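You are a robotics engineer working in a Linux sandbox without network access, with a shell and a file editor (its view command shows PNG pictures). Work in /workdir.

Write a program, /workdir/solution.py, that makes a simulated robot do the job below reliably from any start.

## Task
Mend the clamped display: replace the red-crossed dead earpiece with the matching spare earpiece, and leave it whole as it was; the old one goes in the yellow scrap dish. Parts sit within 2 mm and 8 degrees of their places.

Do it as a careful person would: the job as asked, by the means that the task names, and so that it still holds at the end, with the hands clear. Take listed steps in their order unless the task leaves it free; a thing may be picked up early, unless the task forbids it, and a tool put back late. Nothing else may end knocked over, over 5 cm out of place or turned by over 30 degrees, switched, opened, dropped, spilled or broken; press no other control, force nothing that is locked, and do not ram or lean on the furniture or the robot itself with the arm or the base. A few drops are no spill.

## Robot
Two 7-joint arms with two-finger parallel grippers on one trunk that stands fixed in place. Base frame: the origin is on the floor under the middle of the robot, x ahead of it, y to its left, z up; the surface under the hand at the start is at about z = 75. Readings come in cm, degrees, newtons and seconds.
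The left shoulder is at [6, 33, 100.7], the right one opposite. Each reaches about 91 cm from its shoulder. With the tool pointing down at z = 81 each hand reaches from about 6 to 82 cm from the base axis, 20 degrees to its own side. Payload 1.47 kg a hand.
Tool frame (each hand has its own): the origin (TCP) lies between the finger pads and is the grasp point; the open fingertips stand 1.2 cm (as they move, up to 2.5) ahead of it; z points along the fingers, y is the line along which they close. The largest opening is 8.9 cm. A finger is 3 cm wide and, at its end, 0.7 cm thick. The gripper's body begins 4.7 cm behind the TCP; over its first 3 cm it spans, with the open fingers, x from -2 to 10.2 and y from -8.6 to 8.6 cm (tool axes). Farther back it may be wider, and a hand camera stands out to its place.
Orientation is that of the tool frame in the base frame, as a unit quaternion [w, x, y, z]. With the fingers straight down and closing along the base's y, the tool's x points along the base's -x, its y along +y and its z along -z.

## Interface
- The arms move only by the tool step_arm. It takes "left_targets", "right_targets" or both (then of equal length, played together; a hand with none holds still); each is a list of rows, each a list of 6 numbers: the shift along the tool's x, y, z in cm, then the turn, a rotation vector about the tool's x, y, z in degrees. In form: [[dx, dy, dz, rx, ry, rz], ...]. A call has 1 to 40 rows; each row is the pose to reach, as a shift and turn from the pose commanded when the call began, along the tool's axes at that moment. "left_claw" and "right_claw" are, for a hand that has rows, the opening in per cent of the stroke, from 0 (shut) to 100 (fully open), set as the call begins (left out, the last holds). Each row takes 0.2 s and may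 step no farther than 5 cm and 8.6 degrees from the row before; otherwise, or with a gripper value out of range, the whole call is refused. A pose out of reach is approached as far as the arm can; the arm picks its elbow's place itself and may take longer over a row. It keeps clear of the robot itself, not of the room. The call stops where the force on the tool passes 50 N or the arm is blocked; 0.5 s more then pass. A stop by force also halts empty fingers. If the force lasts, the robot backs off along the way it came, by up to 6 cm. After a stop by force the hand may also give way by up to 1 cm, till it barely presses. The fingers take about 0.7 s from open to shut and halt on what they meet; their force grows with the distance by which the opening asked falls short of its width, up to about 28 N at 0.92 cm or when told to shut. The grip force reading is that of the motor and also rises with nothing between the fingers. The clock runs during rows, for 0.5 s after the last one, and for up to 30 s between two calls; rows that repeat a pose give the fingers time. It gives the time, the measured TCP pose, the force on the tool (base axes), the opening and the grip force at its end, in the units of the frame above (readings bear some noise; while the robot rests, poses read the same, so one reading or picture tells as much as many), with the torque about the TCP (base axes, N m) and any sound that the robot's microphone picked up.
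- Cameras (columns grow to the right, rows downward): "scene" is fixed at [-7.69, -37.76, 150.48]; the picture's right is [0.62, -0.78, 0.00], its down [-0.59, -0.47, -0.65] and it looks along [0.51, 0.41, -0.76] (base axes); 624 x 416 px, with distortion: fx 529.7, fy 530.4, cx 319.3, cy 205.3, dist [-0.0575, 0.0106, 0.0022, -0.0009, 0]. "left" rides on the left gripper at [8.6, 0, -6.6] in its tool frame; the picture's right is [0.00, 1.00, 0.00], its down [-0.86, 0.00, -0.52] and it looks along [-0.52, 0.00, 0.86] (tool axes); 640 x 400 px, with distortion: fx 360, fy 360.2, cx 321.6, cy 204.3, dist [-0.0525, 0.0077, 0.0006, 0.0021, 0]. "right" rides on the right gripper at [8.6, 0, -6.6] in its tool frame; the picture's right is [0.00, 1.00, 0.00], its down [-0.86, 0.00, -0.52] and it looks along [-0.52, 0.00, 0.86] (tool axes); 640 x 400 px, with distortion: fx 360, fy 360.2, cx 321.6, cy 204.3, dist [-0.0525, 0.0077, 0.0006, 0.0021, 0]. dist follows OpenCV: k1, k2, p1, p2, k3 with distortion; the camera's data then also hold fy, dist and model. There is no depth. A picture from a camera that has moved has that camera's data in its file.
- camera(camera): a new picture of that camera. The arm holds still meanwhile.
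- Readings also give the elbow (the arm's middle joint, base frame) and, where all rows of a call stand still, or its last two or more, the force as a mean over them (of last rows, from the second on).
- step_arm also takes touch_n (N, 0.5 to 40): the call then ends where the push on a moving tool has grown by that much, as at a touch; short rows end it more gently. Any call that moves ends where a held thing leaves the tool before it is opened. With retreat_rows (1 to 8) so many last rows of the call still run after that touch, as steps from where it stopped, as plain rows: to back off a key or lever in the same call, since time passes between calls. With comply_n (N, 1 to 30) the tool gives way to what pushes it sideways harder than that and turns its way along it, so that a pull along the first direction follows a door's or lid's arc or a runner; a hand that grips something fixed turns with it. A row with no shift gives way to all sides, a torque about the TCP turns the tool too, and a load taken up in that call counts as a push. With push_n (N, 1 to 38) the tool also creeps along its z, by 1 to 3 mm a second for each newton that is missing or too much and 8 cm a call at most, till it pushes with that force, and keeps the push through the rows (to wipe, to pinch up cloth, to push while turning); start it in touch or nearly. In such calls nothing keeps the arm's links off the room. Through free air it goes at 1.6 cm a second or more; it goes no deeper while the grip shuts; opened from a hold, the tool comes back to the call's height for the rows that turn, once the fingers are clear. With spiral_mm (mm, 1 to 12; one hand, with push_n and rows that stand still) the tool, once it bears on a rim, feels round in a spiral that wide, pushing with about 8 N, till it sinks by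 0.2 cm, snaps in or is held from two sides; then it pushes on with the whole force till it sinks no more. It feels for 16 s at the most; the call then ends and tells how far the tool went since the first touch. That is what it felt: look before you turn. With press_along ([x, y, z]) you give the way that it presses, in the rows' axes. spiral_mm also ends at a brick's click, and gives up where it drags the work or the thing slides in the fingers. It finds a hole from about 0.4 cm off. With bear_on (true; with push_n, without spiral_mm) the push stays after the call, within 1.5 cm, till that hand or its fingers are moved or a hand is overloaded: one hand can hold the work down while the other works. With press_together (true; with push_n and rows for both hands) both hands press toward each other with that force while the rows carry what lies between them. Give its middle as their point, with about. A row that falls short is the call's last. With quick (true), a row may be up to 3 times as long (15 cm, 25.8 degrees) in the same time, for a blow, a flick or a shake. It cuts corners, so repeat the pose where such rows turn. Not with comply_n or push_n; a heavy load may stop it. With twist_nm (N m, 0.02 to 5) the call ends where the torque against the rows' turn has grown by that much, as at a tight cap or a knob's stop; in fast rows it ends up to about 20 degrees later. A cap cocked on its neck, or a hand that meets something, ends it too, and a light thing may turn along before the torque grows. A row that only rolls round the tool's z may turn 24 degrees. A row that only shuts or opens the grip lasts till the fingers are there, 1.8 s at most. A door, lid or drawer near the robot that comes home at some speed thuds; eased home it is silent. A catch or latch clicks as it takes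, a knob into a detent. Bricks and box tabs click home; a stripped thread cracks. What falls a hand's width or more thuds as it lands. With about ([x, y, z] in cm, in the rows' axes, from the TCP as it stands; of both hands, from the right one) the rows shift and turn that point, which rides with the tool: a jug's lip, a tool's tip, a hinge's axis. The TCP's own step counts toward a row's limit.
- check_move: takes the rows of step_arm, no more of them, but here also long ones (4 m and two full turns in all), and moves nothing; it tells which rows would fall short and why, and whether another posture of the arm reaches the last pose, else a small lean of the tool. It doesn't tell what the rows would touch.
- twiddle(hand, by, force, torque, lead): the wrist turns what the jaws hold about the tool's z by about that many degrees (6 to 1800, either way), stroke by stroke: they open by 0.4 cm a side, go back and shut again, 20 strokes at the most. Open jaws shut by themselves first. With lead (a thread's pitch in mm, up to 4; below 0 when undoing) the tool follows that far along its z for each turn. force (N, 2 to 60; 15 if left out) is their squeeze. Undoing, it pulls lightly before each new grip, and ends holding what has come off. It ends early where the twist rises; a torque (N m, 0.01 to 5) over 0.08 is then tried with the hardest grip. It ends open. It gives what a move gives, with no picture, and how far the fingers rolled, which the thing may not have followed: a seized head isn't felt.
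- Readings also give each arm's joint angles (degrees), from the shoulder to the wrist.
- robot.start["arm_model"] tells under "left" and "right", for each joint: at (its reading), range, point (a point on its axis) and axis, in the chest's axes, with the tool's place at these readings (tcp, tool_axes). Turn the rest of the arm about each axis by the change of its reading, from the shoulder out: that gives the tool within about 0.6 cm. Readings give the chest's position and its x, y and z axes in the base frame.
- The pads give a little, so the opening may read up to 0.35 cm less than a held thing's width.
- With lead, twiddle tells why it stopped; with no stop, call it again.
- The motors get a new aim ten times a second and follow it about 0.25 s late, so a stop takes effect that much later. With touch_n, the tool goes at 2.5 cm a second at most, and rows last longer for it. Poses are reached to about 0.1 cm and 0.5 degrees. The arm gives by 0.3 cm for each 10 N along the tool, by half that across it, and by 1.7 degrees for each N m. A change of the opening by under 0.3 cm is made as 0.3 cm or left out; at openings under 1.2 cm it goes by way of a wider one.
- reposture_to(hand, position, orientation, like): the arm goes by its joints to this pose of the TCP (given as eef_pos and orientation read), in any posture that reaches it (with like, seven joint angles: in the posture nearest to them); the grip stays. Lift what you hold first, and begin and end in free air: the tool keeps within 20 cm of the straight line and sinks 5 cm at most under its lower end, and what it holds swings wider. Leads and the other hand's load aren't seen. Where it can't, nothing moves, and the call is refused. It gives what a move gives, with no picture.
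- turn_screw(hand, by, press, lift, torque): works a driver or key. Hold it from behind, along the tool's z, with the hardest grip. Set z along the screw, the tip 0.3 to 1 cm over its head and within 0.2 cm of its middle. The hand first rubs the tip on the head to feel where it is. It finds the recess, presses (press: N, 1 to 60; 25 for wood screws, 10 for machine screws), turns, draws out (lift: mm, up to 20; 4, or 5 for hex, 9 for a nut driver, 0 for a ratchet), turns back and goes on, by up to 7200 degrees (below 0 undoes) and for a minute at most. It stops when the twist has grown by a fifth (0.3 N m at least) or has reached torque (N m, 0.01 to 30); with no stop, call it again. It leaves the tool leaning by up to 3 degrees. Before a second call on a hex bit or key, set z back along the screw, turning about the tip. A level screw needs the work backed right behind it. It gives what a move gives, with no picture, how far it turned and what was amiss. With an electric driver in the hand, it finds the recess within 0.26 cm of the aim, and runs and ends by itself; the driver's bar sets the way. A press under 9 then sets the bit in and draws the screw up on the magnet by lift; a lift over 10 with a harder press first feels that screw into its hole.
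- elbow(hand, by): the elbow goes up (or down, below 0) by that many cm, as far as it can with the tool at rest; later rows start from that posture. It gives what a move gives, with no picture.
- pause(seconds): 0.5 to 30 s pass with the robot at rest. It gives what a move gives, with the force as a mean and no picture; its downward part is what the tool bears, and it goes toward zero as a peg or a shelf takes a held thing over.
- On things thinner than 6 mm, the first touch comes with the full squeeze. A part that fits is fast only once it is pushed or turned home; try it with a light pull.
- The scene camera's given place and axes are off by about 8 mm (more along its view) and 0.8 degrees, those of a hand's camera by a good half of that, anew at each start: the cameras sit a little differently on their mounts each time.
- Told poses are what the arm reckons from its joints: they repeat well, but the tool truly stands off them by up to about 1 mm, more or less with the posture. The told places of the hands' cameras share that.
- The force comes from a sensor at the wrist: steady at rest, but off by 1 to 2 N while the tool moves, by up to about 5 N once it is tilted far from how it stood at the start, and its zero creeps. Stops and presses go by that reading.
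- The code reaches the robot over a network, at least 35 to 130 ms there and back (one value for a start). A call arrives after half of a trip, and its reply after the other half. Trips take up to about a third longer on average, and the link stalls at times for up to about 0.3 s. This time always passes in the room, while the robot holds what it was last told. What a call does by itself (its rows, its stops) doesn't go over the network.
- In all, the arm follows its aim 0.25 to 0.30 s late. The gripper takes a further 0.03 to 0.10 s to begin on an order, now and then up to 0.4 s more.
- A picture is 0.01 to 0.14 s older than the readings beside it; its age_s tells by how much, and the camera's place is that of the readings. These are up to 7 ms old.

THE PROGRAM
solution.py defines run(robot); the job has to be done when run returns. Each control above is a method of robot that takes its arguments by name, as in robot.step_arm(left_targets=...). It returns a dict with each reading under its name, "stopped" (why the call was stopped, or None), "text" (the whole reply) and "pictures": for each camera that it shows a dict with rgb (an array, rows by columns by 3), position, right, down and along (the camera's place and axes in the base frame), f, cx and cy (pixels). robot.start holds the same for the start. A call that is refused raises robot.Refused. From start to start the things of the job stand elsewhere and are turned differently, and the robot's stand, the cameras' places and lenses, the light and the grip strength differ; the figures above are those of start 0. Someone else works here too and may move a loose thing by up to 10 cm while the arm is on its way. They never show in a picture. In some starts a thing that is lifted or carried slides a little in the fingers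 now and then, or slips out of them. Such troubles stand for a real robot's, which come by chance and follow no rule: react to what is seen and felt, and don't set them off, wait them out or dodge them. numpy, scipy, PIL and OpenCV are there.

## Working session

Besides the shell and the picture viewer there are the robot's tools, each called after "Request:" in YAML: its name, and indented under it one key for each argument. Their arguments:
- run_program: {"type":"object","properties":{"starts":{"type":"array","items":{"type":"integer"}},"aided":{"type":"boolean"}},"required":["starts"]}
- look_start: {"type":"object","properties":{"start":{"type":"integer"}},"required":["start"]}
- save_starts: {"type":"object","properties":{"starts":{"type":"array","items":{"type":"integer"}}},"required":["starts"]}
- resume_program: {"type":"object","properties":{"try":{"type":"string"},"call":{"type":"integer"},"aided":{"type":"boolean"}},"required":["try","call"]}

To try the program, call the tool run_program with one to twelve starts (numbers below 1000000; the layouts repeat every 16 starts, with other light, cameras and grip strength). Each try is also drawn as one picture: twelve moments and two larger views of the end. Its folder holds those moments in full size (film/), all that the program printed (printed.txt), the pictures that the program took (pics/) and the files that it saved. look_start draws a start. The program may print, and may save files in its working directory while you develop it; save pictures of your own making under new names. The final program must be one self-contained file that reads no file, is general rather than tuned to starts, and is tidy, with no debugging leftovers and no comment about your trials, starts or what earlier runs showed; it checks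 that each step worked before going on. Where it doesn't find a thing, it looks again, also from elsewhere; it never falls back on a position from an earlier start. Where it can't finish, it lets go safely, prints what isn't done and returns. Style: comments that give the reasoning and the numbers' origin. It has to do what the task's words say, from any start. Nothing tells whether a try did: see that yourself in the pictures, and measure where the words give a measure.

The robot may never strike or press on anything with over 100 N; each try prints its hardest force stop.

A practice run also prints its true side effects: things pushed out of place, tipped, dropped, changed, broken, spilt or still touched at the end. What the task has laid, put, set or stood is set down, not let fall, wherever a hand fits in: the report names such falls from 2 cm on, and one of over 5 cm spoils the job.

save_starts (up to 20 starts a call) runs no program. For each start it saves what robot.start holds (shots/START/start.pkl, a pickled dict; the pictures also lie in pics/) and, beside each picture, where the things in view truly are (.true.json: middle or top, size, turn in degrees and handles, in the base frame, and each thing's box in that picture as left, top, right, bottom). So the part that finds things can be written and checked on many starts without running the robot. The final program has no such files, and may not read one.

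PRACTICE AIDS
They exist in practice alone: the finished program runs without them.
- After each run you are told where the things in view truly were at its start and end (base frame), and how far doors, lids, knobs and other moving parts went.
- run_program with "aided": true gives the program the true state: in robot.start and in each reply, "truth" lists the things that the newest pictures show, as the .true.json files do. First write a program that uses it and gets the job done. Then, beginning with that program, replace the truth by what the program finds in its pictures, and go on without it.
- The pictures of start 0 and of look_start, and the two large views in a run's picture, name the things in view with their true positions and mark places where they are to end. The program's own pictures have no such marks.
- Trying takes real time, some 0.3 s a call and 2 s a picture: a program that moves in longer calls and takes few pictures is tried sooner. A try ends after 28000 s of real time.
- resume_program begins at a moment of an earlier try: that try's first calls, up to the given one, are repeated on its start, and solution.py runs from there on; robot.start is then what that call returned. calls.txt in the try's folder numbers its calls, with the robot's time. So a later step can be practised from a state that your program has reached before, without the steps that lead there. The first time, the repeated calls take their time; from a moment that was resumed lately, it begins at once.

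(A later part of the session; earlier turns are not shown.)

```bash
cd /workdir; python3 tmp/sum.py 'runs/028*'; ls runs/028_start100 | head -30
```

```text
028_start100 picks 6 pics 42 seats ['0.02,-0.01,0.01', '-0.01,-0.02,-0.01', '-0.01,-0.01,0.03'] grips ['-0.69', '2.52', '0.04'] low ['cla0.8', 'mlfie0.76'] OK
028_start101 picks 6 pics 42 seats ['0.01,0.02,0.03', '-0.00,0.01,-0.02', '0.01,-0.02,0.02'] grips ['-0.61', '2.51', '0.00'] low ['cla0.85'] OK
028_start102 picks 6 pics 42 seats ['0.01,0.01,0.00', '-0.01,-0.01,-0.01', '0.04,-0.01,-0.04'] grips ['-0.67', '2.49', '-0.00'] low ['mcket0.79', 'bra0.83'] OK
028_start103 picks 6 pics 42 seats ['-0.03,0.00,0.01', '0.01,0.00,-0.03', '0.02,-0.01,-0.02'] grips ['-0.61', '2.53', '0.09'] low ['scr0.89'] OK
028_start104 picks 6 pics 42 seats ['-0.04,0.03,0.02', '0.01,-0.01,-0.02', '0.01,-0.01,0.00'] grips ['-0.65', '2.50', '0.04'] low ['scr0.89'] OK
028_start105 picks 6 pics 45 seats ['-0.02,-0.00,-0.00', '0.01,-0.02,-0.03', '0.03,-0.00,-0.01'] grips ['-0.48', '2.55', '0.03'] low ['scr0.86', 'mlfie0.69'] OK
028_start106 picks 6 pics 46 seats ['-0.03,0.01,-0.00', '0.00,-0.01,-0.02', '0.02,-0.01,-0.01'] grips ['-0.69', '2.46', '0.04'] low [] OK
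       [install bracket] none [0.73 0.67 0.67 0.67]
028_start107 picks 6 pics 42 seats ['0.01,0.03,-0.01', '-0.00,0.01,-0.01', '0.01,-0.00,0.01'] grips ['-0.66', '2.51', '0.07'] low [] OK
028_start108 picks 6 pics 45 seats ['0.02,-0.02,-0.01', '-0.01,0.01,-0.02', '0.02,-0.01,-0.01'] grips ['-0.62', '2.52', '0.02'] low ['scr0.88'] OK
       [find_clamp] none [0.38 0.36 0.34 0.33]
       [scrap] none [0.79 0.79 0.75 0.75]
028_start109 picks 7 pics 47 seats ['-0.01,0.02,-0.01', '-0.00,-0.00,-0.01', '0.03,-0.01,-0.03'] grips ['-0.70', '2.46', '-0.04'] low [] OK
       [scrap] SLIP <-0.95,-12.12,0.89 y-0.3 r0.0 p0.4>
       [scrap] SLIP <-7.19,-23.41,-0.18 y14.9 r-0.0 p0.8>
028_start110 picks 6 pics 42 seats ['0.02,-0.02,0.01', '0.01,-0.01,-0.02', '0.02,-0.01,0.01'] grips ['-0.66', '2.44', '0.01'] low ['bra0.88'] OK
028_start111 picks 7 pics 48 seats ['0.00,0.01,-0.00', '-0.00,-0.01,-0.01', '0.05,-0.01,-0.07'] grips ['-0.49', '-0.64', '2.54', '-0.00'] low [] OK
calls.txt
film
film.png
log.txt
pics
printed.txt
solution.py
v001.pkl
v001.png
v002.pkl
v002.png
v003.pkl
v003.png
v004.pkl
v004.png
v005.pkl
v005.png
v006.pkl
v006.png
v007.pkl
v007.png
v008.pkl
v008.png
v009.pkl
v009.png
v010.pkl
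v010.png
v011.pkl
v011.png
v012.pkl
```

View /workdir/runs/028_start111/film.png

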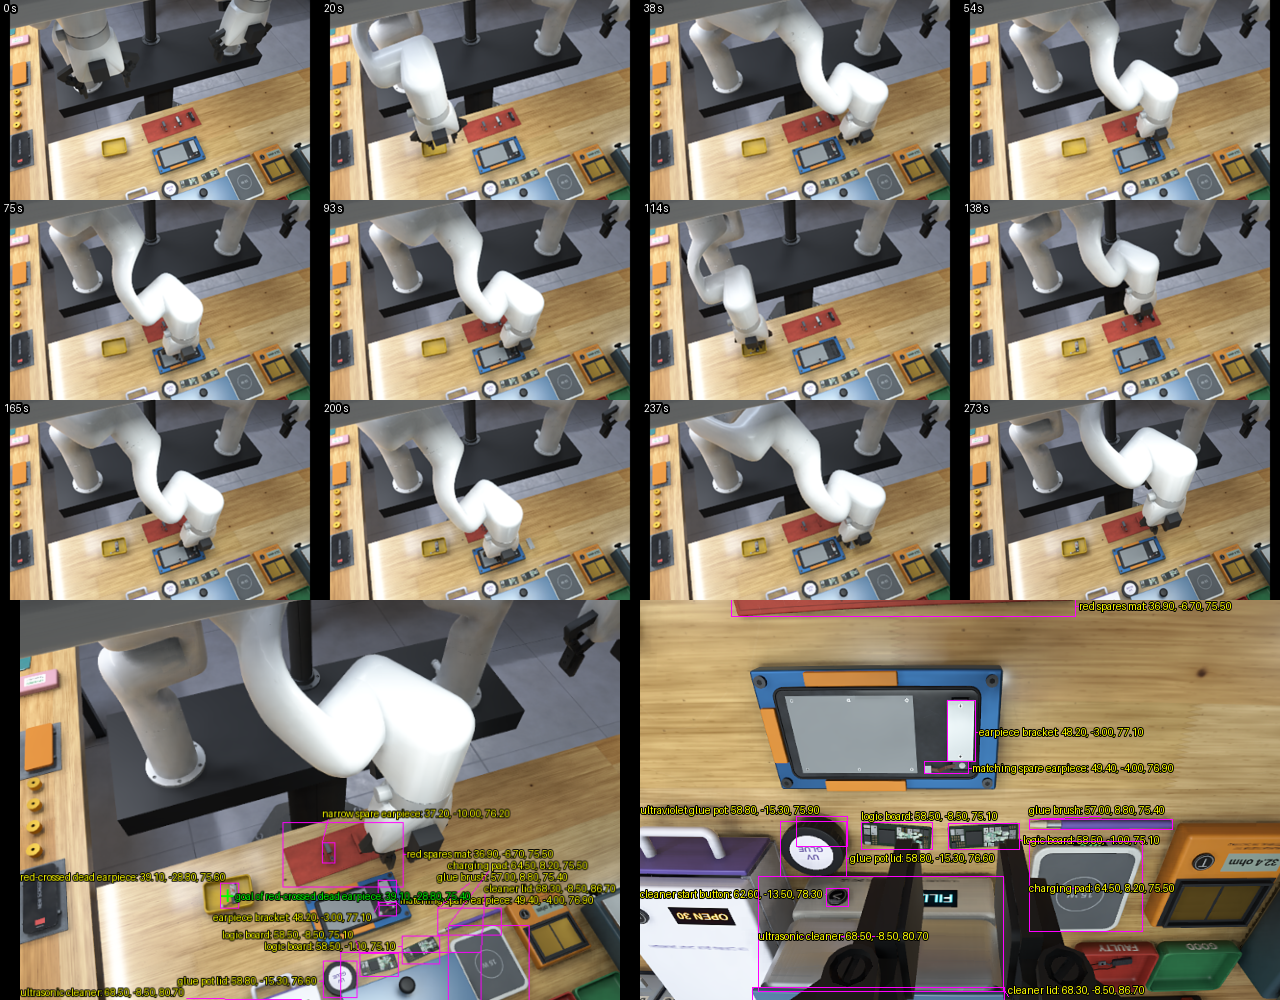

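```bash
cd /workdir; echo 111; grep -v '^      [0-9]\|^    pic\|^    clamp' runs/028_start111/log.txt | sed -n '/install spare/,/install selfie/p' | cut -c1-170; echo; echo 109;  grep -v '^    pic\|^    clamp' runs/028_start109/log.txt | sed -n '/>> scrap/,/install spare/p' | cut -c1-190 | tail -42
```

```text
111
>> install spare earpiece
    detect bracket <0.45,6.48,-1.75 y0.3 r-1.3 p0.9> [1.   1.   0.71 0.65]
    detect selfie camera <4.32,-6.05,-0.09 y0.9 r0.3 p-1.0> [0.9 0.9 0.9 0.9]
    detect spare earpiece <-12.44,-0.93,-0.92 y1.8 r-0.1 p-0.3> [1.   1.   0.68 0.62]
  < find spare earpiece = view <-12.44,-0.93,-0.92 y1.8 r-0.1 p-0.3>
  < measure spare earpiece = <-12.47,-0.93,-0.83 y1.9 r0.3 p0.4>
    share 1.0
  < pick spare earpiece <-12.47,-0.93,-0.83 y1.9 r0.3 p0.4> = True in_hand <-0.71,-0.00,-0.10 y0.0 r0.0 p0.9>
  < carry <-7.54,-0.76,-0.59 y2.0 r0.6 p0.0> = True
  < carry <0.00,0.00,0.00 y0.0 r0.0 p0.0> = True
  < check_grip  = None in_hand <-0.49,0.02,-0.15 y-0.0 r-0.0 p-0.9>
    share 0.93
  < put <0.00,0.00,0.00 y0.0 r0.0 p0.0> = None
    detect spare earpiece <-0.12,0.01,0.04 y-0.3 r-0.3 p1.9> [1.   1.   0.58 0.58]
  < find spare earpiece = view <-0.12,0.01,0.04 y-0.3 r-0.3 p1.9>
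  < measure spare earpiece = <-0.15,0.01,0.11 y-0.2 r0.1 p2.4>
    share 1.0
    detect bracket <0.46,6.47,-1.75 y-0.1 r-1.5 p0.3> [1.   1.   0.77 0.58]
    detect selfie camera <4.30,-6.03,-0.06 y1.0 r0.0 p-0.9> [0.92 0.9  0.9  0.9 ]
    detect spare earpiece <-0.12,0.01,0.03 y-0.3 r-0.1 p1.6> [1.   1.   0.6  0.58]
  < find spare earpiece = view <-0.12,0.01,0.03 y-0.3 r-0.1 p1.6>
  < measure spare earpiece = <-0.15,0.01,0.12 y-0.2 r0.1 p2.5>
    share 1.0
  < pick spare earpiece <-0.15,0.01,0.12 y-0.2 r0.1 p2.5> = True in_hand <-0.64,-0.00,-0.04 y0.0 r0.0 p2.7>
  < carry <0.00,0.00,0.00 y0.0 r0.0 p0.0> = True
  < check_grip  = None in_hand <-0.64,-0.00,-0.04 y0.0 r0.0 p2.7>
    share 0.93
  < put <0.00,0.00,0.00 y0.0 r0.0 p0.0> = None
    detect spare earpiece <0.03,0.00,-0.07 y-0.2 r-0.2 p-0.4> [1.   1.   0.6  0.58]
  < find spare earpiece = view <0.03,0.00,-0.07 y-0.2 r-0.2 p-0.4>
  < measure spare earpiece = <0.00,0.01,-0.00 y-0.1 r0.1 p0.1>
    share 1.0
  < install spare earpiece = None
>> install selfie camera

109
      106.0 n2 <-0.91,-12.12,0.93 y-0.3 r0.0 p0.4> F [0.1, -0.1, -0.2] w 1.97  
  < carry <-1.50,-15.50,0.00 y0.0 r0.0 p0.0> = False
      107.0 n2 <-0.94,-12.09,2.30 y-0.3 r0.0 p0.4> F [0.0, -0.3, -0.4] w 1.97  
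      109.1 n7 <-5.45,-24.19,14.01 y-0.3 r-0.2 p0.5> F [0.0, 0.0, -0.3] w 5.24  
    detect scrap dish <-6.45,-24.25,-1.57 y14.7 r0.8 p-1.9> [0.99 0.59 0.55 0.42]
  < scan scrap dish = <-6.45,-24.25,-1.57 y14.7 r0.8 p-1.9>
      111.7 n8 <2.98,-12.06,2.24 y0.2 r-0.1 p0.4> F [-0.1, -0.1, -0.1] w 5.24  
    detect dead earpiece <-1.48,-10.59,-0.09 y-2.9 r-0.3 p-0.9> [1.   0.96 0.58 0.56]
  < find dead earpiece = view <-1.48,-10.59,-0.09 y-2.9 r-0.3 p-0.9>
      114.2 n6 <3.96,-0.05,2.42 y0.3 r0.4 p0.8> F [0.3, 0.0, -0.2] w 5.24  
    detect bracket <0.50,6.47,-1.81 y0.3 r-0.9 p0.7> [0.96 0.96 0.77 0.62]
    detect selfie camera <4.36,-6.02,-0.07 y0.9 r-0.1 p-0.9> [0.9 0.9 0.9 0.9]
      118.0 n5 <3.16,-10.65,2.28 y-0.2 r-0.2 p0.2> F [0.0, 0.2, -0.2] w 5.24  
    detect dead earpiece <-1.48,-10.60,-0.09 y-3.0 r-0.3 p-0.8> [0.94 0.66 0.56 0.48]
  < find dead earpiece = view <-1.48,-10.60,-0.09 y-3.0 r-0.3 p-0.8>
      119.8 n3 <-0.80,-10.62,2.24 y-2.6 r-0.0 p0.2> F [0.1, -0.2, -0.2] w 1.97  
      121.1 n3 <-0.82,-10.62,1.11 y-3.2 r0.4 p0.7> F [0.0, 0.0, 0.1] w 1.97 {'touch_n': 6} 
  < measure dead earpiece = <-1.53,-10.60,0.02 y-2.9 r-0.0 p0.1>
    share 0.93
      122.3 n2 <-0.93,-10.56,1.10 y-3.2 r-0.1 p0.5> F [-0.1, -0.1, 0.0] w 1.97  
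      123.6 n3 <-0.94,-10.72,0.49 y-2.6 r-0.1 p0.6> F [-0.1, -0.1, -0.1] w 1.97 {'touch_n': 4} 
      126.1 n18 <-0.82,-10.63,0.07 y-2.6 r-0.1 p0.5> F [0.0, 0.0, 0.0] w 1.97 {'touch_n': 1.5} ['stopped in row 10']
      127.6 n2 <-0.82,-10.63,0.07 y-2.6 r-0.1 p0.5> F [0.1, 0.0, -0.1] w 1.19  
      129.2 n5 <-0.85,-10.66,0.93 y-2.6 r0.3 p0.9> F [0.1, -0.3, -0.4] w 1.19  
  < pick dead earpiece <-1.53,-10.60,0.02 y-2.9 r-0.0 p0.1> = True in_hand <-0.70,0.00,-0.05 y0.0 r0.0 p-0.4>
      133.1 n16 <-7.23,-23.38,0.98 y14.4 r-0.1 p0.6> F [0.2, 0.1, -0.1] w 1.19  
  < carry <-7.88,-23.59,-1.20 y14.7 r0.8 p-1.9> = True
      134.4 n7 <-7.19,-23.41,-0.18 y14.9 r-0.0 p0.8> F [0.3, 0.0, -0.1] w 0.71 {'touch_n': 4} ['stopped in row 5 (right hand): the held thing left the tool; the commanded pose is now the mea
      137.6 n26 <-7.18,-23.43,-0.80 y14.9 r-0.0 p0.6> F [-0.1, -0.2, 0.3] w 0.68 {'touch_n': 1.5} ['stopped in row 13']
      138.7 n15 <-7.16,-23.42,-0.80 y14.9 r-0.0 p0.6> F [-0.1, -0.3, 0.2] w 0.68 {'touch_n': 1.5} ['stopped in row 3 ']
      139.9 n15 <-7.15,-23.42,-0.80 y14.9 r-0.0 p0.6> F [-0.1, -0.3, 0.1] w 0.68 {'touch_n': 1.5} ['stopped in row 3 ']
      141.1 n2 <-7.16,-23.42,-0.81 y14.9 r-0.0 p0.6> F [-0.1, -0.3, 0.0] w 2.01  
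  < put <-7.88,-23.59,-1.20 y14.7 r0.8 p-1.9> = None
      142.4 n3 <-7.21,-23.41,2.28 y14.9 r0.5 p0.6> F [0.1, -0.1, -0.5] w 2.01  
      144.0 n5 <-5.41,-24.24,14.02 y-0.2 r-0.1 p0.8> F [-0.2, -0.1, -0.1] w 5.27  
    detect scrap dish <-6.43,-24.27,-1.56 y14.7 r0.6 p-1.9> [0.97 0.51 0.49 0.47]
  < scan scrap dish = <-6.43,-24.27,-1.56 y14.7 r0.6 p-1.9>
      146.1 n5 <-3.13,-23.45,2.31 y-0.1 r0.1 p0.5> F [0.1, 0.2, 0.0] w 5.27  
    detect dead earpiece <-8.14,-23.16,-1.37 y7.9 r0.3 p-0.1> [1.   1.   0.48 0.46]
  < find dead earpiece = view <-8.14,-23.16,-1.37 y7.9 r0.3 p-0.1>
  < scrap  = None
>> install spare earpiece
```

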